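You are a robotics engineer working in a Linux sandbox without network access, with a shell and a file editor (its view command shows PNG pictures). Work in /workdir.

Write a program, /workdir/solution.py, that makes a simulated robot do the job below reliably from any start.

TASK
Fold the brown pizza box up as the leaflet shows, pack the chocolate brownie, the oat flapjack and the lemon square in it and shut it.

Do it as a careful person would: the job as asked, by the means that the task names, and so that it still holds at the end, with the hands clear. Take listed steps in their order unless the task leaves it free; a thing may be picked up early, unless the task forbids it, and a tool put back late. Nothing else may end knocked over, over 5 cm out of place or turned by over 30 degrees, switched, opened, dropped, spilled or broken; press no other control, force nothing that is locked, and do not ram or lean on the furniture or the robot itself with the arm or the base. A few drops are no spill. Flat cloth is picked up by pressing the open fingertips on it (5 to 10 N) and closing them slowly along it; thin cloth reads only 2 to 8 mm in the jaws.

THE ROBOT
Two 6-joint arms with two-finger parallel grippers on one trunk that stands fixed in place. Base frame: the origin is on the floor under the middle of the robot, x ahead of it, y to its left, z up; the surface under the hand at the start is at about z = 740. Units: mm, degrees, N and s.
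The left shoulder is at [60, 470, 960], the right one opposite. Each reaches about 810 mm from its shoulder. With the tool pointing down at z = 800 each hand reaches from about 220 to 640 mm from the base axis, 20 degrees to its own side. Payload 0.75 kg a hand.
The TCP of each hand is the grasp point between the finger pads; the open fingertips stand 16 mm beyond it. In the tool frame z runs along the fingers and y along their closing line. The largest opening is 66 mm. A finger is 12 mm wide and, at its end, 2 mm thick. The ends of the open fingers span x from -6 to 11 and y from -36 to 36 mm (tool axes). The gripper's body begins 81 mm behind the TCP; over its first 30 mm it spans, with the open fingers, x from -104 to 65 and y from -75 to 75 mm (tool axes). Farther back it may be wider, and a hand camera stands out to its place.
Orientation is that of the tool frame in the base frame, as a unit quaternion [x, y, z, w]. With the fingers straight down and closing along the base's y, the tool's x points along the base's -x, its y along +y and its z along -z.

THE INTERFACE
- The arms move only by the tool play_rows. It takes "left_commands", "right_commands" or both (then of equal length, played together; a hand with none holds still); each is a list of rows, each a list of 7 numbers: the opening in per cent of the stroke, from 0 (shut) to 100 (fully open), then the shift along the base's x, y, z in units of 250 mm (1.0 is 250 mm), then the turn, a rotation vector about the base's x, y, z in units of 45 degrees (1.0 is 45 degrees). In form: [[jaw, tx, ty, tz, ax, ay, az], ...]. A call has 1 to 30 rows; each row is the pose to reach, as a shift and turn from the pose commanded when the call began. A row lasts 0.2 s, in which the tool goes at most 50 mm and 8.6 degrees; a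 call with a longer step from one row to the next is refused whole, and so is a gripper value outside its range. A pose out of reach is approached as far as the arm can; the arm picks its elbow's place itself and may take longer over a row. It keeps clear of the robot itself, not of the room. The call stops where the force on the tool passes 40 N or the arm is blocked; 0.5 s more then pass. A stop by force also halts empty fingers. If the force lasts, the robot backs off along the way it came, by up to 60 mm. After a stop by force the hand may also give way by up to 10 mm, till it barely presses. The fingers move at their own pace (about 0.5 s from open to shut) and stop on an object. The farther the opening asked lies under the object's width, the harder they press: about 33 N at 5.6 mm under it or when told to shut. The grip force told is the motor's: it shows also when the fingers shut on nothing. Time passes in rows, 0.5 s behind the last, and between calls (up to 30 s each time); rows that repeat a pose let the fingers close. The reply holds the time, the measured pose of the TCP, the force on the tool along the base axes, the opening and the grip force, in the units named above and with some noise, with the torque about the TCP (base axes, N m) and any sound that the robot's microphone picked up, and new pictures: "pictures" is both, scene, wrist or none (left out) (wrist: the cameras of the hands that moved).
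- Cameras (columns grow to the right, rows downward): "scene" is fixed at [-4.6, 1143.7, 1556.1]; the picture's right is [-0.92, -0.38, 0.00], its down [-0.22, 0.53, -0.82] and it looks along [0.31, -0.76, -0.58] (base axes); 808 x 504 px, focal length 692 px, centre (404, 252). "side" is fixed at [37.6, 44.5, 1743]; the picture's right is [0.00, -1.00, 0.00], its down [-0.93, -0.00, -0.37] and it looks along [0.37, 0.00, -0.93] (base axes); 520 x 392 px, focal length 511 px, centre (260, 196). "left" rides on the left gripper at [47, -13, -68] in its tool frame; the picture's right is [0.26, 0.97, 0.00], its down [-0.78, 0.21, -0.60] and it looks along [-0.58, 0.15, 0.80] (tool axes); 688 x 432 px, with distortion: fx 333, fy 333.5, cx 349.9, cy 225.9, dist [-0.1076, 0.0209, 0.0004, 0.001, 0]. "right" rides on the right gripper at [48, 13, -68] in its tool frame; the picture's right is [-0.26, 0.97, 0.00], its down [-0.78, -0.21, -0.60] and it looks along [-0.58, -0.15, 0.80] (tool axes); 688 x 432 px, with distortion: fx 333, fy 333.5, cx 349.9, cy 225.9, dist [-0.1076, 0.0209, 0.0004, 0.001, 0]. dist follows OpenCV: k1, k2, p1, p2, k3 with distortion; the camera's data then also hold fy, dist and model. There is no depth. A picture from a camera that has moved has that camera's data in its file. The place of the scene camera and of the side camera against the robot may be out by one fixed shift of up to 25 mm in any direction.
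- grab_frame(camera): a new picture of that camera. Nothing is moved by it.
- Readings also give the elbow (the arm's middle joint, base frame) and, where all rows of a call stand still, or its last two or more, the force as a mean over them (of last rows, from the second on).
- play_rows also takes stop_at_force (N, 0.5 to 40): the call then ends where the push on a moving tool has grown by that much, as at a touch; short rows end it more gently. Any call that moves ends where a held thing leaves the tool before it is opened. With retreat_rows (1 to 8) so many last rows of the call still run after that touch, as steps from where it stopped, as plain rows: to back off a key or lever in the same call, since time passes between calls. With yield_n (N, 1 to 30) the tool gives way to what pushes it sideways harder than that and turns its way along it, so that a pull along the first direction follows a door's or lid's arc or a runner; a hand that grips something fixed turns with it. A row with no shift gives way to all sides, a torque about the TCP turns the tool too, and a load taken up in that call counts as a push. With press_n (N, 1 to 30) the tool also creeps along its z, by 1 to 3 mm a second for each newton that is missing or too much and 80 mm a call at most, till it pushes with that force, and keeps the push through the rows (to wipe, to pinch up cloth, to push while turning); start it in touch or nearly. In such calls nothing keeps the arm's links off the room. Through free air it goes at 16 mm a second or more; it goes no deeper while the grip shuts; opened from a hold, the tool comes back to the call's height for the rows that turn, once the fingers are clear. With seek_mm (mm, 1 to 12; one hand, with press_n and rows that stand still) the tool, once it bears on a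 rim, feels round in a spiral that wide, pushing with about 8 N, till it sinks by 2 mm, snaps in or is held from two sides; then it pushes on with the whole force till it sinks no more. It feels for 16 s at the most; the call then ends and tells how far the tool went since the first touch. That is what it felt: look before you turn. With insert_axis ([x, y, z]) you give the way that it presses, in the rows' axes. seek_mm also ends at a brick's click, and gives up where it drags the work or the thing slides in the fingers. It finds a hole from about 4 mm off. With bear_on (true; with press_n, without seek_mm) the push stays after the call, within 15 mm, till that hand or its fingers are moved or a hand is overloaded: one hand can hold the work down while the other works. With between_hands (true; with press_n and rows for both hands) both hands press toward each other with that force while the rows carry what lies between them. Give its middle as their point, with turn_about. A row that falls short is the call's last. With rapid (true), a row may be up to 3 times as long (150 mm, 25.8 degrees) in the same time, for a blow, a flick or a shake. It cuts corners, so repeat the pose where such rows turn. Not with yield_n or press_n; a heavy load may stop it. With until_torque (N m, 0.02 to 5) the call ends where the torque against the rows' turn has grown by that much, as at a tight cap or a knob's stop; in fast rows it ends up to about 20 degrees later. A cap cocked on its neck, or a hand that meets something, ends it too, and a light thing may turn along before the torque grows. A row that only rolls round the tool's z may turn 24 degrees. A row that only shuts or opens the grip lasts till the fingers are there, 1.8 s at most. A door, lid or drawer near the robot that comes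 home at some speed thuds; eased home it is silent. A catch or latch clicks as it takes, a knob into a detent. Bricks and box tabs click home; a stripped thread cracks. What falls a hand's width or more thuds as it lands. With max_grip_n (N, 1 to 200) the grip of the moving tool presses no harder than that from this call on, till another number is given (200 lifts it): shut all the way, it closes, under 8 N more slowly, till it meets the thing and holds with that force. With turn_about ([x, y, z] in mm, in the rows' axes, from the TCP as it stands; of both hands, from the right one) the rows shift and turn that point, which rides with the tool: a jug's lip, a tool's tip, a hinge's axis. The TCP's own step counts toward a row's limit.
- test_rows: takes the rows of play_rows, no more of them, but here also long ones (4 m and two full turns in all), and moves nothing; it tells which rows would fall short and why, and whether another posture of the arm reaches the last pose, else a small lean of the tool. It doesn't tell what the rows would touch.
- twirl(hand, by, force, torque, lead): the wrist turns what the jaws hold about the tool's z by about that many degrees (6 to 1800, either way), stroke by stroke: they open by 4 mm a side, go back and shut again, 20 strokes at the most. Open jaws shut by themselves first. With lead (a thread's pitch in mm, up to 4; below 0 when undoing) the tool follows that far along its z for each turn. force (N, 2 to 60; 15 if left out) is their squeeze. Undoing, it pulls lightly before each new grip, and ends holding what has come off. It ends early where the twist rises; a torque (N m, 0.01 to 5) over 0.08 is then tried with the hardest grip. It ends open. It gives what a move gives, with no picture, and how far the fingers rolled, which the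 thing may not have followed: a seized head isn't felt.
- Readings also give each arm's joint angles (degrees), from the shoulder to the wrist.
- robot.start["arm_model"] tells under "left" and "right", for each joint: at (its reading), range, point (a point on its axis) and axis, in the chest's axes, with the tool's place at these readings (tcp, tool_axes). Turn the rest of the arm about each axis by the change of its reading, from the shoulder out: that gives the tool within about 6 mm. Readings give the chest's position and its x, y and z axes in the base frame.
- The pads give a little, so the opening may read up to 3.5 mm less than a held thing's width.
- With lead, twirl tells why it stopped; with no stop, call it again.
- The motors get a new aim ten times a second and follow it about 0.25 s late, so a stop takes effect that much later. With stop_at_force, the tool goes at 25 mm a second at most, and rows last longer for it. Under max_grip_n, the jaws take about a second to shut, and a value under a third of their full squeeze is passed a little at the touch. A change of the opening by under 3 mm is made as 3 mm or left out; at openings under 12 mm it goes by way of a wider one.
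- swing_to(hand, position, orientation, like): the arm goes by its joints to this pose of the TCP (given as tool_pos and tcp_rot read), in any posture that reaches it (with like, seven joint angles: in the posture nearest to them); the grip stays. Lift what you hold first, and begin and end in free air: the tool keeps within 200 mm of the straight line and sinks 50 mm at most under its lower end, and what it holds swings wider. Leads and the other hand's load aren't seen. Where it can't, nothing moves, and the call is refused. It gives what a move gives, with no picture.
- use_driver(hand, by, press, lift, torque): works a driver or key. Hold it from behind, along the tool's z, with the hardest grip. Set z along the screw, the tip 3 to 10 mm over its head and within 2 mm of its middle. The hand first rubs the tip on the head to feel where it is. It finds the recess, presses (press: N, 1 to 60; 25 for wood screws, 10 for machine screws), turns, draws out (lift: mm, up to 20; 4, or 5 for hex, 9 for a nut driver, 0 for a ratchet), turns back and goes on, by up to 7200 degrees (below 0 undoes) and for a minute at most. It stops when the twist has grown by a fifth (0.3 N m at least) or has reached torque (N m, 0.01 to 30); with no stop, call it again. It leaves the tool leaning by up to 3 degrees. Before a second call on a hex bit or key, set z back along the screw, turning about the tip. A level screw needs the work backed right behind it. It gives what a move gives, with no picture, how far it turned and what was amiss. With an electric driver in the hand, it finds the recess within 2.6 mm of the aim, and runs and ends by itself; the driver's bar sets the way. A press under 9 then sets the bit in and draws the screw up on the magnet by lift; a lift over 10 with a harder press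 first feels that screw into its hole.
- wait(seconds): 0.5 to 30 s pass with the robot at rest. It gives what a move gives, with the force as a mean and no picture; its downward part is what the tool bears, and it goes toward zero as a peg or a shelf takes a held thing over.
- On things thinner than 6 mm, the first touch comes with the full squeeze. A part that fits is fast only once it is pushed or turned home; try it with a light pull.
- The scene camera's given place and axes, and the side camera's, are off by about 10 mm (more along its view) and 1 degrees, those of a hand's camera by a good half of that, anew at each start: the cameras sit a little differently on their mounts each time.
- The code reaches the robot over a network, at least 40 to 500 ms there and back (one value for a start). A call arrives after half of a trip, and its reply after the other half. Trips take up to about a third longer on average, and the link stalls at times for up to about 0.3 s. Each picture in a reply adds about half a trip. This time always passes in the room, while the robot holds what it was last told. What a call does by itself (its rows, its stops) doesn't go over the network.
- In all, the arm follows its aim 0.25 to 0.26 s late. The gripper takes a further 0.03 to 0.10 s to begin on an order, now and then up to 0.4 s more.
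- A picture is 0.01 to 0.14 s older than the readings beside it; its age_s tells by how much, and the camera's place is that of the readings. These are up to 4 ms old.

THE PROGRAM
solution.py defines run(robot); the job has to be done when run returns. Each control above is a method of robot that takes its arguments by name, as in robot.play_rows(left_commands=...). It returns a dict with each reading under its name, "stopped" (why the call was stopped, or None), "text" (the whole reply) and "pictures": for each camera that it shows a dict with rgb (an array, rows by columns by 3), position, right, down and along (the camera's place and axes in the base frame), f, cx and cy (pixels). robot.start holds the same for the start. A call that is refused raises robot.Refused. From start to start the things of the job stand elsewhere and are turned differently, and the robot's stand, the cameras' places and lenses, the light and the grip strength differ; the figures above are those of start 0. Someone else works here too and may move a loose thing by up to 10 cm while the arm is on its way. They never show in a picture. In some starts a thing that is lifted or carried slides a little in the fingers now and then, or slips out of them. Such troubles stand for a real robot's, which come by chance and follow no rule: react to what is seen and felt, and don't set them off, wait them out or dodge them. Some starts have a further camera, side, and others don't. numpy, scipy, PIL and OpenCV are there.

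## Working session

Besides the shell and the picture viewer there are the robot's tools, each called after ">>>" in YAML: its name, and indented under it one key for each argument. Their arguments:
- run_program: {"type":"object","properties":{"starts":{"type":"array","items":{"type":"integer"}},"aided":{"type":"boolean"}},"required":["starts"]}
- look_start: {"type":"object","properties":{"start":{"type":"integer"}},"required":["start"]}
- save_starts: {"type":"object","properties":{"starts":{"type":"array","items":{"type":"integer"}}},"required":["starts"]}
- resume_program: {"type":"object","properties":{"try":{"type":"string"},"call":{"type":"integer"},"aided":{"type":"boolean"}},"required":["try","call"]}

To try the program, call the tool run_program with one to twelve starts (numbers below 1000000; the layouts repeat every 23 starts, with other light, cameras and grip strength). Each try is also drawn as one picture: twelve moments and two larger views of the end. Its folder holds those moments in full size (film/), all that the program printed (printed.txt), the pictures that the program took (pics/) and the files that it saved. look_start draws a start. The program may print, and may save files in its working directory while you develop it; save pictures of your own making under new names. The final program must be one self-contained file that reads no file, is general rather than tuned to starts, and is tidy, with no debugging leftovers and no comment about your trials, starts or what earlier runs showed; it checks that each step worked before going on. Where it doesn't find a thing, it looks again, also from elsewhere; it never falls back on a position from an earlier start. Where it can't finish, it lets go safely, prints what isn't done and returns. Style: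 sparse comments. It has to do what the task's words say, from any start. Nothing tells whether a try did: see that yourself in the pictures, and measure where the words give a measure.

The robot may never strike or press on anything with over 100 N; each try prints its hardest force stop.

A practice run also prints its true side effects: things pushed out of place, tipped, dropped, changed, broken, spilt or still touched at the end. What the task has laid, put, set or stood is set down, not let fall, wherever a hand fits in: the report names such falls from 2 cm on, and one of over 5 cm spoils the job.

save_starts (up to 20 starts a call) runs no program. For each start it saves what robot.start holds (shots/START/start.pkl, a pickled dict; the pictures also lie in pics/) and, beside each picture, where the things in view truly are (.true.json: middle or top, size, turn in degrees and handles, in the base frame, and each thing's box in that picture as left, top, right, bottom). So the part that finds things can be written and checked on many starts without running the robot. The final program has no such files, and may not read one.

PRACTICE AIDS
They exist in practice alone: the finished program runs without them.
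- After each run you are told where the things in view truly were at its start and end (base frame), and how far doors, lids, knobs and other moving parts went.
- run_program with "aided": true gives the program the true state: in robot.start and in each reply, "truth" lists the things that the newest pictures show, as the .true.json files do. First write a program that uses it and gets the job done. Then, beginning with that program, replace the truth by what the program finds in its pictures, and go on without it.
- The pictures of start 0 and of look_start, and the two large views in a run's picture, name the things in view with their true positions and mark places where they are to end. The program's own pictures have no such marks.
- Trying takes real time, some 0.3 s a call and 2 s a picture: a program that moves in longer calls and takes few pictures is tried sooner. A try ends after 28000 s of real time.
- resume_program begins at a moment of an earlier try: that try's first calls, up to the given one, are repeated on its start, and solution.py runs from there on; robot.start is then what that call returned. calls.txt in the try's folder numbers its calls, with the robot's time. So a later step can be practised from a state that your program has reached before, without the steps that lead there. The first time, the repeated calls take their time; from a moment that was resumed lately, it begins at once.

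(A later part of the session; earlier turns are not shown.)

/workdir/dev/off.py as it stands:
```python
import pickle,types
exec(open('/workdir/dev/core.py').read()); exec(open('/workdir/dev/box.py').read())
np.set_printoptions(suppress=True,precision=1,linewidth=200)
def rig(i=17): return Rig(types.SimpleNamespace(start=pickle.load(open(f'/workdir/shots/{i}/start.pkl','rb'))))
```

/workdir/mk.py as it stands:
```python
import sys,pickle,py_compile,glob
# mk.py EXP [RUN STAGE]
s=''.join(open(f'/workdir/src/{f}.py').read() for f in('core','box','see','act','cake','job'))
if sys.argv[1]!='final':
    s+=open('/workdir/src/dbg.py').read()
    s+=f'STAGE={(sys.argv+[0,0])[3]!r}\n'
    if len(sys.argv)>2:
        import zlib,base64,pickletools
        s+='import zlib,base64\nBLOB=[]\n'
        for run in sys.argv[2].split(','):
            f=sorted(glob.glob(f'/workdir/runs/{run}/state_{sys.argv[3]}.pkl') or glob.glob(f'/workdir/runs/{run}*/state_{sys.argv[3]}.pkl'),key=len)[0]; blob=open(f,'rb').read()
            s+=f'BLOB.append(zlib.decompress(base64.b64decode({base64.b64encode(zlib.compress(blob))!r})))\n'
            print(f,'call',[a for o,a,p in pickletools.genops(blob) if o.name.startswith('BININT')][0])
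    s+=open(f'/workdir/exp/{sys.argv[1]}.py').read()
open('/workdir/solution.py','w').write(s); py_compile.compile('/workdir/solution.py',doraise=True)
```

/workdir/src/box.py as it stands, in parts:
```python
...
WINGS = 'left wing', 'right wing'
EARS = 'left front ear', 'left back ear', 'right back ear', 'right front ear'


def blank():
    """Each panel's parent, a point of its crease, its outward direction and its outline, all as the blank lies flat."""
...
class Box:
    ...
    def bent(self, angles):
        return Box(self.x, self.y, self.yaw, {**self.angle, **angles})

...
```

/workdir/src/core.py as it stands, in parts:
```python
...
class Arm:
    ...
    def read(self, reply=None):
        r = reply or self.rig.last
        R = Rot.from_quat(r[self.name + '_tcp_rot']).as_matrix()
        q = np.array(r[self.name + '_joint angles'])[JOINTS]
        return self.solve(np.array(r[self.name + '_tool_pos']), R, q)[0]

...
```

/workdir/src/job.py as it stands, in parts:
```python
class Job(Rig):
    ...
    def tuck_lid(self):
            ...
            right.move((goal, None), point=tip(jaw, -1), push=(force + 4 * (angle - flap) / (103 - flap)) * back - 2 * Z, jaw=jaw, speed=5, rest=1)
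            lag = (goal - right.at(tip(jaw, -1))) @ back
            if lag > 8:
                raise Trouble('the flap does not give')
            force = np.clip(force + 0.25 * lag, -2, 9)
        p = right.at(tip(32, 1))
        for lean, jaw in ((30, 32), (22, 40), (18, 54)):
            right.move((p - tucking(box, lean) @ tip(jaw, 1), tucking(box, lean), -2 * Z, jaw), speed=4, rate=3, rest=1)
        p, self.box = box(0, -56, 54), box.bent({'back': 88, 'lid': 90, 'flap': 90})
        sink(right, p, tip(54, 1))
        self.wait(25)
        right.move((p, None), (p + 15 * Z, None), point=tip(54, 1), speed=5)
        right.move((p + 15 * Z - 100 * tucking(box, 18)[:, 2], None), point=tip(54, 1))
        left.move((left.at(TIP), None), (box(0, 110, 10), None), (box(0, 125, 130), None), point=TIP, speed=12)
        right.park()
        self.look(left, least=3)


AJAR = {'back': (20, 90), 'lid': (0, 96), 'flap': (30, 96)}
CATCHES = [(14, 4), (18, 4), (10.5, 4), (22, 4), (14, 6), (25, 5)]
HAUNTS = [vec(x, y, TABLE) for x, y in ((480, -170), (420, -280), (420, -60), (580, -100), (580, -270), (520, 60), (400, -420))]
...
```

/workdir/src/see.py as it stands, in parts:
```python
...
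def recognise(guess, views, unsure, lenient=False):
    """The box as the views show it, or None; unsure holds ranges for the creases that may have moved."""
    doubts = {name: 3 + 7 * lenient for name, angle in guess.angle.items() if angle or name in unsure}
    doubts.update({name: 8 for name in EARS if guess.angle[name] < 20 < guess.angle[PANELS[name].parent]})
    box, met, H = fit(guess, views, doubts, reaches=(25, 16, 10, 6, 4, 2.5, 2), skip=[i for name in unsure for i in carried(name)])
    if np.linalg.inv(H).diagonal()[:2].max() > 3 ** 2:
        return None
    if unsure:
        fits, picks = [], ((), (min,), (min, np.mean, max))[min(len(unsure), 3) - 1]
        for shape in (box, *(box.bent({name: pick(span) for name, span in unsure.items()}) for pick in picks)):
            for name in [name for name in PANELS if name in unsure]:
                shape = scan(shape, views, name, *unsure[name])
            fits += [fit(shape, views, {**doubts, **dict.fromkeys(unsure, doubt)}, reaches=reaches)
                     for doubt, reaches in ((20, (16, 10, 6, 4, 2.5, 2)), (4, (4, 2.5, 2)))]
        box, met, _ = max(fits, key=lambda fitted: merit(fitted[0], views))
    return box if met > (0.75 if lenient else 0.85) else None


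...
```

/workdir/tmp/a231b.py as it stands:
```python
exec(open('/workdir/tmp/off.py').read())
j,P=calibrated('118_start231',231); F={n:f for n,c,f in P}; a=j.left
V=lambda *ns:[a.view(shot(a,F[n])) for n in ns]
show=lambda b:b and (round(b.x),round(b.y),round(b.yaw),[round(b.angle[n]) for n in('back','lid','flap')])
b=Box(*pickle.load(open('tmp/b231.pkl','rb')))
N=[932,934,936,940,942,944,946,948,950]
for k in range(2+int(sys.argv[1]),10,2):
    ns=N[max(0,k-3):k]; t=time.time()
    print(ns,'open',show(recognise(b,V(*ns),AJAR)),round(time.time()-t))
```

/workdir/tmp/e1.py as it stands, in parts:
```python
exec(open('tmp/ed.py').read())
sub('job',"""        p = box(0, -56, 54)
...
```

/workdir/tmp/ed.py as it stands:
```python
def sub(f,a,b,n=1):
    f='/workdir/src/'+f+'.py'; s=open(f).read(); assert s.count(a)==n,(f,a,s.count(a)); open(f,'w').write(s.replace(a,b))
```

>>> run_program:
  starts: [231,1141,1039,1062,1151,1030]
  aided: true

```text
start 231: the program ran to its end; ended at 2247 s after 829 calls; force stops 0; side effects: none; picture: runs/128_start231/film.png
truly, at the start (base frame, mm): brown pizza box middle [517.0, 308.0, 741.0], turned -8.0 degrees; chocolate brownie middle [443.0, -53.0, 758.0], turned -121.0 degrees; brown pizza box inside top [517.0, 309.0, 743.0], turned -8.0 degrees; oat flapjack middle [507.0, -101.0, 757.0], turned -131.0 degrees; lemon square middle [571.0, -149.0, 757.0], turned -124.0 degrees; brown pizza box left front ear middle [393.0, 210.0, 741.0], turned to -0.0 degrees (shut 90.0, open 0.0); brown pizza box wall top middle [496.0, 168.0, 741.0], turned to -0.0 degrees (shut 90.0, open 0.0); brown pizza box front wall middle [500.0, 196.0, 741.0], turned to -0.0 degrees (shut 90.0, open 0.0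); brown pizza box inner wall middle [492.0, 142.0, 741.0], turned to 0.0 degrees (shut 90.0, open 0.0); brown pizza box left side middle [410.0, 323.0, 741.0], turned to 0.0 degrees (shut 90.0, open 0.0); white serving board middle [507.0, -101.0, 744.0], turned -127.0 degrees; brown pizza box right front ear middle [607.0, 178.0, 741.0], turned to -0.0 degrees (shut 90.0, open 0.0); brown pizza box left back ear middle [426.0, 435.0, 741.0], turned to 0.0 degrees (shut 90.0, open 0.0); brown pizza box right side middle [624.0, 292.0, 741.0], turned to 0.0 degrees (shut 90.0, open 0.0); brown pizza box back wall middle [533.0, 420.0, 741.0], turned to -0.0 degrees (shut 90.0, open 0.0); brown pizza box right back ear middle [640.0, 403.0, 741.0], turned to 0.0 degrees (shut 90.0, open 0.0)
truly, at the end (base frame, mm): brown pizza box middle [415.0, 116.0, 741.0], turned 5.0 degrees; chocolate brownie middle [451.0, 166.0, 753.0], turned 1.0 degrees; brown pizza box inside top [415.0, 118.0, 743.0], turned 5.0 degrees; oat flapjack middle [377.0, 154.0, 752.0], turned 116.0 degrees; lemon square middle [398.0, 85.0, 752.0], turned -81.0 degrees; brown pizza box left lid wing middle [338.0, 113.0, 769.0], turned to 97.1 degrees (shut 90.0, open 0.0); brown pizza box left side middle [331.0, 108.0, 766.0], turned to 89.4 degrees (shut 90.0, open 0.0); brown pizza box lid middle [415.0, 122.0, 787.0], turned to 93.5 degrees (shut 90.0, open 0.0); brown pizza box left back ear middle [350.0, 196.0, 766.0], turned to 89.5 degrees (shut 90.0, open 0.0); brown pizza box back wall middle [407.0, 205.0, 766.0], turned to 88.1 degrees (shut 90.0, open 0.0); brown pizza box wall top middle [423.0, 30.0, 790.0], turned to 90.4 degrees (shut 90.0, open 0.0); brown pizza box left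 front ear middle [368.0, 25.0, 766.0], turned to 89.6 degrees (shut 90.0, open 0.0); brown pizza box lid flap middle [422.0, 38.0, 765.0], turned to 86.3 degrees (shut 90.0, open 0.0); brown pizza box inner wall middle [423.0, 34.0, 766.0], turned to 88.8 degrees (shut 90.0, open 0.0); brown pizza box front wall middle [423.0, 27.0, 766.0], turned to 89.4 degrees (shut 90.0, open 0.0); brown pizza box right back ear middle [464.0, 207.0, 766.0], turned to 89.4 degrees (shut 90.0, open 0.0)
truly, parts that move: brown pizza box left front ear turns from 90 (shut) to 0 (open) degrees: -0 at the start, -27.8 to 157 on the way, 89.6 at the end; brown pizza box wall top turns from 90 (shut) to 0 (open) degrees: -0 at the start, -2.1 to 97.5 on the way, 90.4 at the end; brown pizza box front wall turns from 90 (shut) to 0 (open) degrees: -0 at the start, -1.6 to 90.6 on the way, 89.4 at the end; brown pizza box inner wall turns from 90 (shut) to 0 (open) degrees: 0 at the start, 0 to 103.1 on the way, 88.8 at the end; brown pizza box left side turns from 90 (shut) to 0 (open) degrees: 0 at the start, 0 to 147.9 on the way, 89.4 at the end; brown pizza box right front ear turns from 90 (shut) to 0 (open) degrees: -0 at the start, -11.1 to 154.7 on the way, 89.6 at the end; brown pizza box left back ear turns from 90 (shut) to 0 (open) degrees: 0 at the start, -27.8 to 155.8 on the way, 89.5 at the end; brown pizza box right side turns from 90 (shut) to 0 (open) degrees: 0 at the start, 0 to 141.5 on the way, 89.4 at the end
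68 survey; 192 sides; 242 ears; 311 front_wall; 323 wall_top; 377 double_wall; 609 lid_edges; 644 back_wall; 785 pack; 829 shut;

start 1141: the program ran to its end; ended at 2097 s after 803 calls; force stops 0; side effects: none; picture: runs/128_start1141/film.png
truly, at the start (base frame, mm): brown pizza box middle [393.0, 93.0, 741.0], turned 12.0 degrees; chocolate brownie middle [502.0, -229.0, 758.0], turned 76.0 degrees; brown pizza box inside top [392.0, 94.0, 743.0], turned 12.0 degrees; oat flapjack middle [427.0, -201.0, 757.0], turned 66.0 degrees; lemon square middle [352.0, -173.0, 757.0], turned 73.0 degrees; white serving board middle [427.0, -201.0, 744.0], turned 70.0 degrees; brown pizza box inner wall middle [426.0, -71.0, 741.0], turned to 0.0 degrees (shut 90.0, open 0.0); brown pizza box left side middle [287.0, 71.0, 741.0], turned to 0.0 degrees (shut 90.0, open 0.0); brown pizza box wall top middle [421.0, -45.0, 741.0], turned to -0.0 degrees (shut 90.0, open 0.0); brown pizza box left front ear middle [310.0, -42.0, 741.0], turned to -0.0 degrees (shut 90.0, open 0.0); brown pizza box left back ear middle [264.0, 181.0, 741.0], turned to 0.0 degrees (shut 90.0, open 0.0); brown pizza box back wall middle [370.0, 204.0, 741.0], turned to -0.0 degrees (shut 90.0, open 0.0); brown pizza box front wall middle [415.0, -18.0, 741.0], turned to -0.0 degrees (shut 90.0, open 0.0); brown pizza box right side middle [498.0, 115.0, 741.0], turned to 0.0 degrees (shut 90.0, open 0.0); brown pizza box right back ear middle [476.0, 225.0, 741.0], turned to 0.0 degrees (shut 90.0, open 0.0); brown pizza box right front ear middle [522.0, 2.0, 741.0], turned to -0.0 degrees (shut 90.0, open 0.0)
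truly, at the end (base frame, mm): brown pizza box middle [382.0, 111.0, 741.0], turned -2.0 degrees; chocolate brownie middle [419.0, 92.0, 753.0], turned 174.0 degrees; brown pizza box inside top [382.0, 112.0, 743.0], turned -2.0 degrees; oat flapjack middle [347.0, 83.0, 752.0], turned 88.0 degrees; lemon square middle [383.0, 150.0, 752.0], turned 85.0 degrees; brown pizza box lid middle [382.0, 118.0, 789.0], turned to 93.1 degrees (shut 90.0, open 0.0); brown pizza box left lid wing middle [304.0, 117.0, 770.0], turned to 94.1 degrees (shut 90.0, open 0.0); brown pizza box left side middle [298.0, 114.0, 766.0], turned to 89.6 degrees (shut 90.0, open 0.0); brown pizza box left back ear middle [328.0, 198.0, 766.0], turned to 89.6 degrees (shut 90.0, open 0.0); brown pizza box wall top middle [379.0, 25.0, 789.0], turned to 92.2 degrees (shut 90.0, open 0.0); brown pizza box back wall middle [385.0, 201.0, 766.0], turned to 87.4 degrees (shut 90.0, open 0.0); brown pizza box left front ear middle [324.0, 27.0, 766.0], turned to 89.6 degrees (shut 90.0, open 0.0); brown pizza box lid flap middle [379.0, 33.0, 768.0], turned to 86.5 degrees (shut 90.0, open 0.0); brown pizza box inner wall middle [379.0, 28.0, 766.0], turned to 86.9 degrees (shut 90.0, open 0.0); brown pizza box right back ear middle [442.0, 194.0, 766.0], turned to 89.4 degrees (shut 90.0, open 0.0); brown pizza box front wall middle [379.0, 21.0, 766.0], turned to 89.4 degrees (shut 90.0, open 0.0)
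truly, parts that move: brown pizza box inner wall turns from 90 (shut) to 0 (open) degrees: 0 at the start, 0 to 110.3 on the way, 86.9 at the end; brown pizza box left side turns from 90 (shut) to 0 (open) degrees: 0 at the start, 0 to 147.8 on the way, 89.6 at the end; brown pizza box wall top turns from 90 (shut) to 0 (open) degrees: -0 at the start, -1.8 to 99.3 on the way, 92.2 at the end; brown pizza box left front ear turns from 90 (shut) to 0 (open) degrees: -0 at the start, -27.8 to 155.2 on the way, 89.6 at the end; brown pizza box left back ear turns from 90 (shut) to 0 (open) degrees: 0 at the start, -27.8 to 156.3 on the way, 89.6 at the end; brown pizza box back wall turns from 90 (shut) to 0 (open) degrees: -0 at the start, -0.7 to 90.5 on the way, 87.4 at the end; brown pizza box front wall turns from 90 (shut) to 0 (open) degrees: -0 at the start, -1.4 to 90.5 on the way, 89.4 at the end; brown pizza box right side turns from 90 (shut) to 0 (open) degrees: 0 at the start, 0 to 141.5 on the way, 89.5 at the end
68 survey; 208 sides; 266 ears; 318 front_wall; 330 wall_top; 389 double_wall; 573 lid_edges; 608 back_wall; 727 pack; 747 injected 3; 803 shut;

start 1039: the program ran to its end; ended at 2481 s after 977 calls; force stops 0; side effects: none; picture: runs/128_start1039/film.png
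truly, at the start (base frame, mm): brown pizza box middle [476.0, 265.0, 741.0], turned 30.0 degrees; chocolate brownie middle [655.0, -205.0, 758.0], turned 79.0 degrees; brown pizza box inside top [475.0, 267.0, 743.0], turned 30.0 degrees; oat flapjack middle [578.0, -182.0, 757.0], turned 69.0 degrees; lemon square middle [502.0, -159.0, 757.0], turned 76.0 degrees; brown pizza box left side middle [382.0, 212.0, 741.0], turned to 0.0 degrees (shut 90.0, open 0.0); brown pizza box left front ear middle [438.0, 112.0, 741.0], turned to -0.0 degrees (shut 90.0, open 0.0); brown pizza box left back ear middle [326.0, 310.0, 741.0], turned to 0.0 degrees (shut 90.0, open 0.0); brown pizza box front wall middle [532.0, 167.0, 741.0], turned to -0.0 degrees (shut 90.0, open 0.0); brown pizza box wall top middle [545.0, 143.0, 741.0], turned to -0.0 degrees (shut 90.0, open 0.0); brown pizza box back wall middle [420.0, 364.0, 741.0], turned to -0.0 degrees (shut 90.0, open 0.0); brown pizza box inner wall middle [558.0, 120.0, 741.0], turned to 0.0 degrees (shut 90.0, open 0.0); brown pizza box right side middle [570.0, 319.0, 741.0], turned to -0.0 degrees (shut 90.0, open 0.0); brown pizza box left lid wing middle [279.0, 412.0, 741.0], turned to 0.0 degrees (shut 90.0, open 0.0); brown pizza box right front ear middle [626.0, 219.0, 741.0], turned to -0.0 degrees (shut 90.0, open 0.0); brown pizza box right back ear middle [514.0, 417.0, 741.0], turned to 0.0 degrees (shut 90.0, open 0.0)
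truly, at the end (base frame, mm): brown pizza box middle [407.0, 109.0, 741.0], turned -1.0 degrees; chocolate brownie middle [446.0, 127.0, 753.0], turned 91.0 degrees; brown pizza box inside top [407.0, 111.0, 743.0], turned -1.0 degrees; oat flapjack middle [375.0, 149.0, 752.0], turned 98.0 degrees; lemon square middle [388.0, 76.0, 752.0], turned 92.0 degrees; brown pizza box left lid wing middle [329.0, 115.0, 769.0], turned to 95.0 degrees (shut 90.0, open 0.0); brown pizza box lid middle [407.0, 116.0, 788.0], turned to 93.8 degrees (shut 90.0, open 0.0); brown pizza box left side middle [323.0, 110.0, 766.0], turned to 89.8 degrees (shut 90.0, open 0.0); brown pizza box left back ear middle [351.0, 196.0, 766.0], turned to 89.4 degrees (shut 90.0, open 0.0); brown pizza box wall top middle [405.0, 23.0, 789.0], turned to 90.8 degrees (shut 90.0, open 0.0); brown pizza box back wall middle [408.0, 199.0, 766.0], turned to 87.5 degrees (shut 90.0, open 0.0); brown pizza box left front ear middle [351.0, 24.0, 766.0], turned to 89.6 degrees (shut 90.0, open 0.0); brown pizza box lid flap middle [405.0, 31.0, 766.0], turned to 85.9 degrees (shut 90.0, open 0.0); brown pizza box inner wall middle [405.0, 27.0, 766.0], turned to 88.4 degrees (shut 90.0, open 0.0); brown pizza box front wall middle [405.0, 20.0, 766.0], turned to 89.4 degrees (shut 90.0, open 0.0); brown pizza box right back ear middle [465.0, 194.0, 766.0], turned to 89.4 degrees (shut 90.0, open 0.0)
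truly, parts that move: brown pizza box left side turns from 90 (shut) to 0 (open) degrees: 0 at the start, 0 to 144.3 on the way, 89.8 at the end; brown pizza box left front ear turns from 90 (shut) to 0 (open) degrees: -0 at the start, -18.7 to 155.9 on the way, 89.6 at the end; brown pizza box left back ear turns from 90 (shut) to 0 (open) degrees: 0 at the start, -19.1 to 156.3 on the way, 89.4 at the end; brown pizza box front wall turns from 90 (shut) to 0 (open) degrees: -0 at the start, -1.4 to 90.5 on the way, 89.4 at the end; brown pizza box wall top turns from 90 (shut) to 0 (open) degrees: -0 at the start, -0.3 to 99.7 on the way, 90.8 at the end; brown pizza box back wall turns from 90 (shut) to 0 (open) degrees: -0 at the start, -1 to 90.5 on the way, 87.5 at the end; brown pizza box inner wall turns from 90 (shut) to 0 (open) degrees: 0 at the start, 0 to 109.9 on the way, 88.4 at the end; brown pizza box right side turns from 90 (shut) to 0 (open) degrees: -0 at the start, -0 to 143 on the way, 89.4 at the end
68 survey; 202 sides; 250 ears; 360 front_wall; 372 wall_top; 462 double_wall; 710 lid_edges; 745 back_wall; 888 pack; 917 injected 12; 977 shut;

start 1062: the program ran to its end; ended at 2533 s after 925 calls; force stops 1, the hardest at 40 N; side effects: none; picture: runs/128_start1062/film.png
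truly, at the start (base frame, mm): brown pizza box middle [476.0, 265.0, 741.0], turned 30.0 degrees; chocolate brownie middle [655.0, -205.0, 758.0], turned 79.0 degrees; brown pizza box inside top [475.0, 267.0, 743.0], turned 30.0 degrees; oat flapjack middle [578.0, -182.0, 757.0], turned 69.0 degrees; lemon square middle [502.0, -159.0, 757.0], turned 76.0 degrees; brown pizza box left side middle [382.0, 212.0, 741.0], turned to 0.0 degrees (shut 90.0, open 0.0); brown pizza box left front ear middle [438.0, 112.0, 741.0], turned to -0.0 degrees (shut 90.0, open 0.0); brown pizza box left back ear middle [326.0, 310.0, 741.0], turned to 0.0 degrees (shut 90.0, open 0.0); brown pizza box front wall middle [532.0, 167.0, 741.0], turned to -0.0 degrees (shut 90.0, open 0.0); brown pizza box wall top middle [545.0, 143.0, 741.0], turned to -0.0 degrees (shut 90.0, open 0.0); brown pizza box inner wall middle [558.0, 120.0, 741.0], turned to 0.0 degrees (shut 90.0, open 0.0); brown pizza box back wall middle [420.0, 364.0, 741.0], turned to -0.0 degrees (shut 90.0, open 0.0); brown pizza box left lid wing middle [279.0, 412.0, 741.0], turned to 0.0 degrees (shut 90.0, open 0.0); brown pizza box right side middle [570.0, 319.0, 741.0], turned to -0.0 degrees (shut 90.0, open 0.0); brown pizza box right front ear middle [626.0, 219.0, 741.0], turned to -0.0 degrees (shut 90.0, open 0.0); brown pizza box lid middle [366.0, 458.0, 741.0], turned to -0.0 degrees (shut 90.0, open 0.0)
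truly, at the end (base frame, mm): brown pizza box middle [406.0, 113.0, 741.0], turned 0.0 degrees; chocolate brownie middle [444.0, 124.0, 753.0], turned 89.0 degrees; brown pizza box inside top [406.0, 115.0, 743.0], turned 0.0 degrees; oat flapjack middle [371.0, 149.0, 752.0], turned 97.0 degrees; lemon square middle [384.0, 76.0, 752.0], turned 90.0 degrees; brown pizza box left lid wing middle [327.0, 118.0, 768.0], turned to 93.8 degrees (shut 90.0, open 0.0); brown pizza box lid middle [406.0, 120.0, 787.0], turned to 94.2 degrees (shut 90.0, open 0.0); brown pizza box left side middle [322.0, 113.0, 766.0], turned to 89.9 degrees (shut 90.0, open 0.0); brown pizza box left back ear middle [349.0, 199.0, 766.0], turned to 89.4 degrees (shut 90.0, open 0.0); brown pizza box wall top middle [405.0, 27.0, 790.0], turned to 90.5 degrees (shut 90.0, open 0.0); brown pizza box back wall middle [406.0, 203.0, 766.0], turned to 87.5 degrees (shut 90.0, open 0.0); brown pizza box left front ear middle [350.0, 27.0, 766.0], turned to 89.6 degrees (shut 90.0, open 0.0); brown pizza box lid flap middle [405.0, 35.0, 765.0], turned to 85.5 degrees (shut 90.0, open 0.0); brown pizza box inner wall middle [405.0, 31.0, 766.0], turned to 88.7 degrees (shut 90.0, open 0.0); brown pizza box front wall middle [405.0, 24.0, 766.0], turned to 89.4 degrees (shut 90.0, open 0.0); brown pizza box right back ear middle [463.0, 199.0, 766.0], turned to 89.4 degrees (shut 90.0, open 0.0)
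truly, parts that move: brown pizza box left side turns from 90 (shut) to 0 (open) degrees: 0 at the start, 0 to 145.4 on the way, 89.9 at the end; brown pizza box left front ear turns from 90 (shut) to 0 (open) degrees: -0 at the start, -21.4 to 156.3 on the way, 89.6 at the end; brown pizza box left back ear turns from 90 (shut) to 0 (open) degrees: 0 at the start, -21.8 to 156.4 on the way, 89.4 at the end; brown pizza box front wall turns from 90 (shut) to 0 (open) degrees: -0 at the start, -2.6 to 90.6 on the way, 89.4 at the end; brown pizza box wall top turns from 90 (shut) to 0 (open) degrees: -0 at the start, -1.4 to 100.1 on the way, 90.5 at the end; brown pizza box inner wall turns from 90 (shut) to 0 (open) degrees: 0 at the start, 0 to 107.4 on the way, 88.7 at the end; brown pizza box back wall turns from 90 (shut) to 0 (open) degrees: -0 at the start, -0.6 to 90.5 on the way, 87.5 at the end; brown pizza box left lid wing turns from 90 (shut) to 0 (open) degrees: 0 at the start, 0 to 157.3 on the way, 93.8 at the end
68 survey; 224 sides; 289 ears; 369 front_wall; 405 the wall top does not fold; 411 wall_top; 465 double_wall; 682 lid_edges; 717 back_wall; 863 pack; 900 injected 20; 925 shut;

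start 1151: the program ran to its end; ended at 2436 s after 882 calls; force stops 0; side effects: none; picture: runs/128_start1151/film.png
truly, at the start (base frame, mm): brown pizza box middle [517.0, 308.0, 741.0], turned -8.0 degrees; chocolate brownie middle [443.0, -53.0, 758.0], turned -121.0 degrees; brown pizza box inside top [517.0, 309.0, 743.0], turned -8.0 degrees; oat flapjack middle [507.0, -101.0, 757.0], turned -131.0 degrees; lemon square middle [571.0, -149.0, 757.0], turned -124.0 degrees; brown pizza box left front ear middle [393.0, 210.0, 741.0], turned to -0.0 degrees (shut 90.0, open 0.0); brown pizza box left side middle [410.0, 323.0, 741.0], turned to 0.0 degrees (shut 90.0, open 0.0); brown pizza box front wall middle [500.0, 196.0, 741.0], turned to -0.0 degrees (shut 90.0, open 0.0); brown pizza box wall top middle [496.0, 168.0, 741.0], turned to -0.0 degrees (shut 90.0, open 0.0); brown pizza box inner wall middle [492.0, 142.0, 741.0], turned to 0.0 degrees (shut 90.0, open 0.0); brown pizza box right front ear middle [607.0, 178.0, 741.0], turned to -0.0 degrees (shut 90.0, open 0.0); brown pizza box left back ear middle [426.0, 435.0, 741.0], turned to 0.0 degrees (shut 90.0, open 0.0); brown pizza box right side middle [624.0, 292.0, 741.0], turned to 0.0 degrees (shut 90.0, open 0.0); brown pizza box back wall middle [533.0, 420.0, 741.0], turned to -0.0 degrees (shut 90.0, open 0.0); brown pizza box right back ear middle [640.0, 403.0, 741.0], turned to 0.0 degrees (shut 90.0, open 0.0); brown pizza box left lid wing middle [452.0, 544.0, 741.0], turned to 0.0 degrees (shut 90.0, open 0.0)
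truly, at the end (base frame, mm): brown pizza box middle [415.0, 110.0, 741.0], turned 0.0 degrees; chocolate brownie middle [434.0, 158.0, 753.0], turned -43.0 degrees; brown pizza box inside top [415.0, 112.0, 743.0], turned 0.0 degrees; oat flapjack middle [380.0, 101.0, 752.0], turned -89.0 degrees; lemon square middle [453.0, 80.0, 752.0], turned -97.0 degrees; brown pizza box left lid wing middle [337.0, 115.0, 767.0], turned to 94.9 degrees (shut 90.0, open 0.0); brown pizza box left side middle [331.0, 110.0, 766.0], turned to 89.7 degrees (shut 90.0, open 0.0); brown pizza box lid middle [415.0, 118.0, 786.0], turned to 94.7 degrees (shut 90.0, open 0.0); brown pizza box left back ear middle [358.0, 196.0, 766.0], turned to 89.4 degrees (shut 90.0, open 0.0); brown pizza box wall top middle [416.0, 24.0, 789.0], turned to 93.8 degrees (shut 90.0, open 0.0); brown pizza box left front ear middle [361.0, 24.0, 766.0], turned to 89.6 degrees (shut 90.0, open 0.0); brown pizza box back wall middle [415.0, 201.0, 766.0], turned to 87.5 degrees (shut 90.0, open 0.0); brown pizza box inner wall middle [416.0, 28.0, 765.0], turned to 85.3 degrees (shut 90.0, open 0.0); brown pizza box lid flap middle [416.0, 33.0, 763.0], turned to 85.0 degrees (shut 90.0, open 0.0); brown pizza box front wall middle [416.0, 21.0, 766.0], turned to 89.4 degrees (shut 90.0, open 0.0); brown pizza box right back ear middle [472.0, 197.0, 766.0], turned to 89.4 degrees (shut 90.0, open 0.0)
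truly, parts that move: brown pizza box left front ear turns from 90 (shut) to 0 (open) degrees: -0 at the start, -27.8 to 155 on the way, 89.6 at the end; brown pizza box left side turns from 90 (shut) to 0 (open) degrees: 0 at the start, 0 to 147.8 on the way, 89.7 at the end; brown pizza box front wall turns from 90 (shut) to 0 (open) degrees: -0 at the start, -1.1 to 90.6 on the way, 89.4 at the end; brown pizza box wall top turns from 90 (shut) to 0 (open) degrees: -0 at the start, -1.4 to 127.6 on the way, 93.8 at the end; brown pizza box inner wall turns from 90 (shut) to 0 (open) degrees: 0 at the start, -0.2 to 107.5 on the way, 85.3 at the end; brown pizza box right front ear turns from 90 (shut) to 0 (open) degrees: -0 at the start, -6.8 to 153.3 on the way, 89.6 at the end; brown pizza box left back ear turns from 90 (shut) to 0 (open) degrees: 0 at the start, -27.8 to 156.3 on the way, 89.4 at the end; brown pizza box right side turns from 90 (shut) to 0 (open) degrees: 0 at the start, 0 to 139.3 on the way, 89.7 at the end
68 survey; 209 sides; 258 ears; 308 front_wall; 332 wall_top; 406 double_wall; 646 lid_edges; 691 back_wall; 813 pack; 856 injected 23; 882 shut;

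start 1030: the program ran to its end; ended at 2146 s after 739 calls; force stops 0; side effects: none; picture: runs/128_start1030/film.png
truly, at the start (base frame, mm): brown pizza box middle [453.0, 99.0, 741.0], turned 31.0 degrees; chocolate brownie middle [468.0, -292.0, 758.0], turned -49.0 degrees; brown pizza box inside top [452.0, 100.0, 743.0], turned 31.0 degrees; oat flapjack middle [533.0, -245.0, 757.0], turned -59.0 degrees; lemon square middle [598.0, -199.0, 757.0], turned -52.0 degrees; brown pizza box left side middle [360.0, 44.0, 741.0], turned to 0.0 degrees (shut 90.0, open 0.0); brown pizza box left back ear middle [303.0, 141.0, 741.0], turned to 0.0 degrees (shut 90.0, open 0.0); white serving board middle [533.0, -245.0, 744.0], turned -55.0 degrees; brown pizza box left front ear middle [419.0, -55.0, 741.0], turned to -0.0 degrees (shut 90.0, open 0.0); brown pizza box back wall middle [395.0, 196.0, 741.0], turned to -0.0 degrees (shut 90.0, open 0.0); brown pizza box left lid wing middle [254.0, 242.0, 741.0], turned to 0.0 degrees (shut 90.0, open 0.0); brown pizza box inner wall middle [539.0, -45.0, 741.0], turned to -0.0 degrees (shut 90.0, open 0.0); brown pizza box front wall middle [511.0, 2.0, 741.0], turned to -0.0 degrees (shut 90.0, open 0.0); brown pizza box wall top middle [525.0, -22.0, 741.0], turned to -0.0 degrees (shut 90.0, open 0.0); brown pizza box lid middle [340.0, 289.0, 741.0], turned to 0.0 degrees (shut 90.0, open 0.0); brown pizza box right side middle [546.0, 154.0, 741.0], turned to -0.0 degrees (shut 90.0, open 0.0)
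truly, at the end (base frame, mm): brown pizza box middle [403.0, -1.0, 741.0], turned 0.0 degrees; chocolate brownie middle [364.0, -19.0, 753.0], turned -91.0 degrees; brown pizza box inside top [403.0, 0.0, 743.0], turned 0.0 degrees; oat flapjack middle [436.0, -30.0, 752.0], turned -64.0 degrees; lemon square middle [403.0, 40.0, 752.0], turned -22.0 degrees; brown pizza box back wall middle [404.0, 89.0, 766.0], turned to 87.5 degrees (shut 90.0, open 0.0); brown pizza box left back ear middle [347.0, 84.0, 766.0], turned to 90.6 degrees (shut 90.0, open 0.0); brown pizza box right back ear middle [461.0, 84.0, 766.0], turned to 89.6 degrees (shut 90.0, open 0.0); brown pizza box lid middle [404.0, 6.0, 789.0], turned to 92.9 degrees (shut 90.0, open 0.0); brown pizza box left lid wing middle [326.0, 3.0, 770.0], turned to 96.6 degrees (shut 90.0, open 0.0); brown pizza box left side middle [319.0, -1.0, 766.0], turned to 89.4 degrees (shut 90.0, open 0.0); brown pizza box right lid wing middle [481.0, 2.0, 770.0], turned to 95.6 degrees (shut 90.0, open 0.0); brown pizza box right side middle [488.0, -2.0, 766.0], turned to 89.3 degrees (shut 90.0, open 0.0); white serving board middle [533.0, -245.0, 744.0], turned -55.0 degrees; brown pizza box wall top middle [403.0, -87.0, 790.0], turned to 90.3 degrees (shut 90.0, open 0.0); brown pizza box lid flap middle [403.0, -79.0, 769.0], turned to 86.8 degrees (shut 90.0, open 0.0)
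truly, parts that move: brown pizza box left side turns from 90 (shut) to 0 (open) degrees: 0 at the start, 0 to 143 on the way, 89.4 at the end; brown pizza box left back ear turns from 90 (shut) to 0 (open) degrees: 0 at the start, -14.7 to 156.6 on the way, 90.6 at the end; brown pizza box left front ear turns from 90 (shut) to 0 (open) degrees: -0 at the start, -14.5 to 155.1 on the way, 89.6 at the end; brown pizza box back wall turns from 90 (shut) to 0 (open) degrees: -0 at the start, -1.6 to 90.5 on the way, 87.5 at the end; brown pizza box left lid wing turns from 90 (shut) to 0 (open) degrees: 0 at the start, 0 to 161.6 on the way, 96.6 at the end; brown pizza box inner wall turns from 90 (shut) to 0 (open) degrees: -0 at the start, -0 to 107.9 on the way, 88.9 at the end; brown pizza box front wall turns from 90 (shut) to 0 (open) degrees: -0 at the start, -3.4 to 90.6 on the way, 89.4 at the end; brown pizza box wall top turns from 90 (shut) to 0 (open) degrees: -0 at the start, -0.3 to 97.7 on the way, 90.3 at the end
68 survey; 189 sides; 235 ears; 285 front_wall; 297 wall_top; 351 double_wall; 539 lid_edges; 574 back_wall; 692 pack; 727 injected 26; 739 shut;
```

```bash
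cd /workdir; cat d.sh; for s in 1062 1151; do echo == $s; grep -E '^[0-9]+ (see|==|STOP|the )' runs/128_start$s/detail.txt | awk -v a=$([ $s = 1062 ] && echo 355 || echo 300) -v b=$([ $s = 1062 ] && echo 470 || echo 410) '$1>=a && $1<=b' | cut -c1-170; done
```

```text
#!/bin/bash
# d.sh RUN [from] [to]
f=$(ls -d /workdir/runs/$1* | head -1); [ -d /workdir/runs/$1 ] && f=/workdir/runs/$1
awk -v a=${2:-0} -v b=${3:-99999} '$1>=a && $1<=b' $f/detail.txt | grep -v -E "${SKIP:-look\.|snap|hold\.|land\.|slide|park|sync}" | cut -c1-${W:-130}
== 1062
369 see2 True 402,204,1 FW=53(52)
369 == front_wall box 402,204,1 LS=88 RS=87 FW=53 IW=22 LFE=91 RFE=87 LBE=92 RBE=91
381 see2 True 398,209,2 FW=45(39) WT=6(52) IW=58(16)
393 see2 None 398,209,2 FW=46(28) WT=50(59) IW=10(22)
393 see2 True 397,243,2 FW=32(28) WT=22(59) IW=57(22)
405 see2 None 397,243,2 FW=46(26) WT=50(59) IW=10(22)
405 see2 True 395,305,3 FW=22(26) WT=56(59) IW=18(22)
405 the wall top does not fold; trying again
411 see2 True 395,297,3 
411 == wall_top box 395,297,3 LS=87 RS=87 FW=25 WT=60 IW=21 LFE=90 RFE=87 LBE=91 RBE=92
421 see2 True 400,131,11 
448 see2 True 401,130,11 FW=90(90) WT=96(80) IW=117(99)
465 see2 True 401,131,11 FW=90(89)
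465 == double_wall box 401,131,11 LS=89 RS=89 FW=90 WT=90 IW=90 LFE=90 RFE=88 LBE=91 RBE=90
== 1151
308 see2 True 396,240,-2 FW=53(52)
308 == front_wall box 396,240,-2 LS=87 RS=83 FW=53 IW=19 LFE=91 RFE=89 LBE=93 RBE=91
320 see2 True 392,245,-2 FW=47(40) WT=4(52) IW=58(15)
332 see2 None 392,245,-2 FW=46(14) WT=50(76) IW=10(20)
332 see2 True 389,212,-2 FW=18(14) WT=59(76) IW=35(20)
332 == wall_top box 389,212,-2 LS=88 RS=82 FW=18(14) WT=59(76) IW=35(20) LFE=91 RFE=89 LBE=93 RBE=90
342 see2 True 392,141,10 WT=60(76) IW=35(20)
362 see2 True 394,141,11 FW=43(36) WT=60(76) IW=99(20)
389 see2 True 396,141,12 FW=89(90) WT=106(82) IW=114(97)
406 see2 True 396,143,12 FW=89(89)
406 == double_wall box 396,143,12 LS=89 RS=89 FW=89 WT=90 IW=90 LFE=90 RFE=88 LBE=92 RBE=89
```

```bash
cd /workdir && for f in runs/10[2-9]_start*/detail.txt runs/116_start*/detail.txt runs/128_start*/detail.txt; do awk -v f=$(echo $f | cut -d/ -f2) '/== front_wall/{a=$1; on=1; next} on&&/ see/&&!p{s=$0; p=1} /== wall_top/{printf "%s:%d ", f, $1-a; exit}' $f; done; echo
cat > tmp/e2.py <<'E'
exec(open('tmp/ed.py').read())
sub('see',"""        fits, picks = [], ((), (min,), (min, np.mean, max))[min(len(unsure), 3) - 1]
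        for shape in (box, *(box.bent({name: pick(span) for name, span in unsure.items()}) for pick in picks)):
""","""        fits, shapes = [], [box, *(box.bent({name: pick(span) for name, span in unsure.items()}) for pick in (min, np.mean))]
        for shape in shapes[:len(unsure)] + [box.bent(SHUT)] * (unsure == AJAR):
""")
sub('job',"""AJAR = {'back': (20, 90), 'lid': (0, 96), 'flap': (30, 96)}
""","")
sub('box',"""EARS = 'left front ear', 'left back ear', 'right back ear', 'right front ear'
""","""EARS = 'left front ear', 'left back ear', 'right back ear', 'right front ear'
SHUT = {'back': 88, 'lid': 90, 'flap': 90}
AJAR = {'back': (20, 90), 'lid': (0, 96), 'flap': (30, 96)}
""")
sub('job',"box.bent({'back': 88, 'lid': 90, 'flap': 90})","box.bent(SHUT)")
E
python3 tmp/e2.py; diff <(cat src_bak15/{core,box,see,act,cake,job}.py) <(cat src/{core,box,see,act,cake,job}.py); export OMP_NUM_THREADS=1; (python3 tmp/a231b.py 0 & python3 tmp/a231b.py 1; wait); for s in 1141 1039 1062 1151 1030; do echo == $s; awk '/injected/{on=1} on&&/ see|== shut|STOP/' runs/128_start$s/detail.txt | cut -c1-120; done
```

```text
102_start25:12 102_start27:12 102_start28:12 102_start30:12 102_start32:12 102_start33:12 105_start23:12 105_start34:12 105_start37:24 105_start38:12 105_start39:12 105_start40:12 105_start41:12 105_start42:12 106_start46:12 106_start47:12 106_start48:12 106_start49:12 106_start50:12 106_start51:12 106_start52:12 106_start67:12 108_start53:12 108_start54:12 108_start55:12 108_start56:12 108_start57:12 108_start58:12 108_start60:12 108_start61:12 109_start53:12 109_start54:12 109_start55:12 109_start56:12 109_start57:12 109_start61:12 116_start118:12 116_start120:12 116_start124:12 116_start125:12 116_start126:12 116_start130:12 128_start1030:12 128_start1039:12 128_start1062:42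 128_start1141:12 128_start1151:24 128_start231:12 
328a329,330
> SHUT = {'back': 88, 'lid': 90, 'flap': 90}
> AJAR = {'back': (20, 90), 'lid': (0, 96), 'flap': (30, 96)}
595,596c597,598
<         fits = []
<         for shape in (box, *(box.bent({name: pick(span) for name, span in unsure.items()}) for pick in (min, np.mean)))[:len(unsure)]:
---
>         fits, shapes = [], [box, *(box.bent({name: pick(span) for name, span in unsure.items()}) for pick in (min, np.mean))]
>         for shape in shapes[:len(unsure)] + [box.bent(SHUT)] * (unsure == AJAR):
1791c1793
<         p = box(0, -56, 54)
---
>         p, self.box = box(0, -56, 54), box.bent(SHUT)
1795c1797
<         right.move((p + 110 * Z, None), point=tip(54, 1))
---
>         right.move((p + 15 * Z - 100 * tucking(box, 18)[:, 2], None), point=tip(54, 1))
1798d1799
<         self.box = box.bent({'back': 88, 'lid': 90, 'flap': 90})
1802d1802
< AJAR = {'back': (20, 90), 'lid': (0, 96), 'flap': (30, 96)}
[932, 934] open (419, 115, 7, [89, 91, 42]) 11
[934, 936, 940] open (419, 115, 7, [87, 90, 90]) 16
[940, 942, 944] open (419, 115, 7, [85, 92, 63]) 16
[944, 946, 948] open (419, 115, 7, [87, 90, 63]) 16
[932, 934, 936] open (419, 115, 7, [87, 90, 90]) 17
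[936, 940, 942] open (419, 115, 7, [88, 91, 90]) 17
[942, 944, 946] open (419, 115, 7, [85, 93, 61]) 17
[946, 948, 950] open (419, 115, 7, [87, 89, 90]) 17
== 1141
759 see2 True 386,116,-2 BW=47(47) LID=30(30) FL=57(57)
803 see3 True 388,112,-2 BW=87(87) LID=89(93) FL=90(86)
803 == shut box 388,112,-2 LS=89 RS=90 FW=89 WT=90 IW=90(87) BW=87 LID=89(93) FL=90(86) LW=94 RW=97 LFE=91 RFE=90 LBE=88
== 1039
929 see2 True 409,109,-1 BW=45(44) LID=35(36) FL=49(49)
959 STOP shut.tuck_lid.move r[ -3 -67  62] F[ 2  2 -1] w32/0 stopped in row 4 (right hand): the held thing left the tool
977 see3 True 410,105,-1 BW=86(88) LID=92(94) FL=90(86)
977 == shut box 410,105,-1 LS=89 RS=90 FW=90 WT=91 IW=90 BW=86 LID=92 FL=90(86) LW=96 RW=98 LFE=91 RFE=90 LBE=89 RBE=92
== 1062
912 see2 True 408,109,-1 BW=86(86) LID=82(81) FL=51(91)
925 see3 True 409,108,-1 BW=86(88) LID=93(94) FL=82(86)
925 == shut box 409,108,-1 LS=90 RS=90 FW=90 WT=90 IW=90 BW=86 LID=93 FL=82(86) LW=94 RW=94 LFE=90 RFE=88 LBE=89 RBE=91
== 1151
869 see2 True 420,107,0 IW=90(85) BW=86(87) LID=88(86) FL=39(91)
882 see3 True 420,107,0 IW=90(85) BW=86(88) LID=90(95) FL=50(85)
882 == shut box 420,107,0 LS=89 RS=89 FW=89 WT=90(94) IW=90(85) BW=86 LID=90(95) FL=50(85) LW=95 RW=96 LFE=90 RFE=88 LBE
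== 1030
739 see2 True 401,-5,-0 BW=81(88) LID=97(93) FL=60(87) RFE=85(90)
739 == shut box 401,-5,-0 LS=88 RS=89 FW=90 WT=90 IW=90 BW=81(88) LID=97(93) FL=60(87) LW=95 RW=96 LFE=91 RFE=85(90) LBE
```

```bash
cd /workdir && python3 mk.py final && cp solution.py tmp/solution_v3.py && rm -rf src_bak16 && cp -r src src_bak16 && md5sum solution.py && python3 -m pyflakes solution.py 2>/dev/null; grep -n -E "pickle|open\(|truth" solution.py
```

```text
526c89730f7a26622b95909e987416c1  solution.py
```

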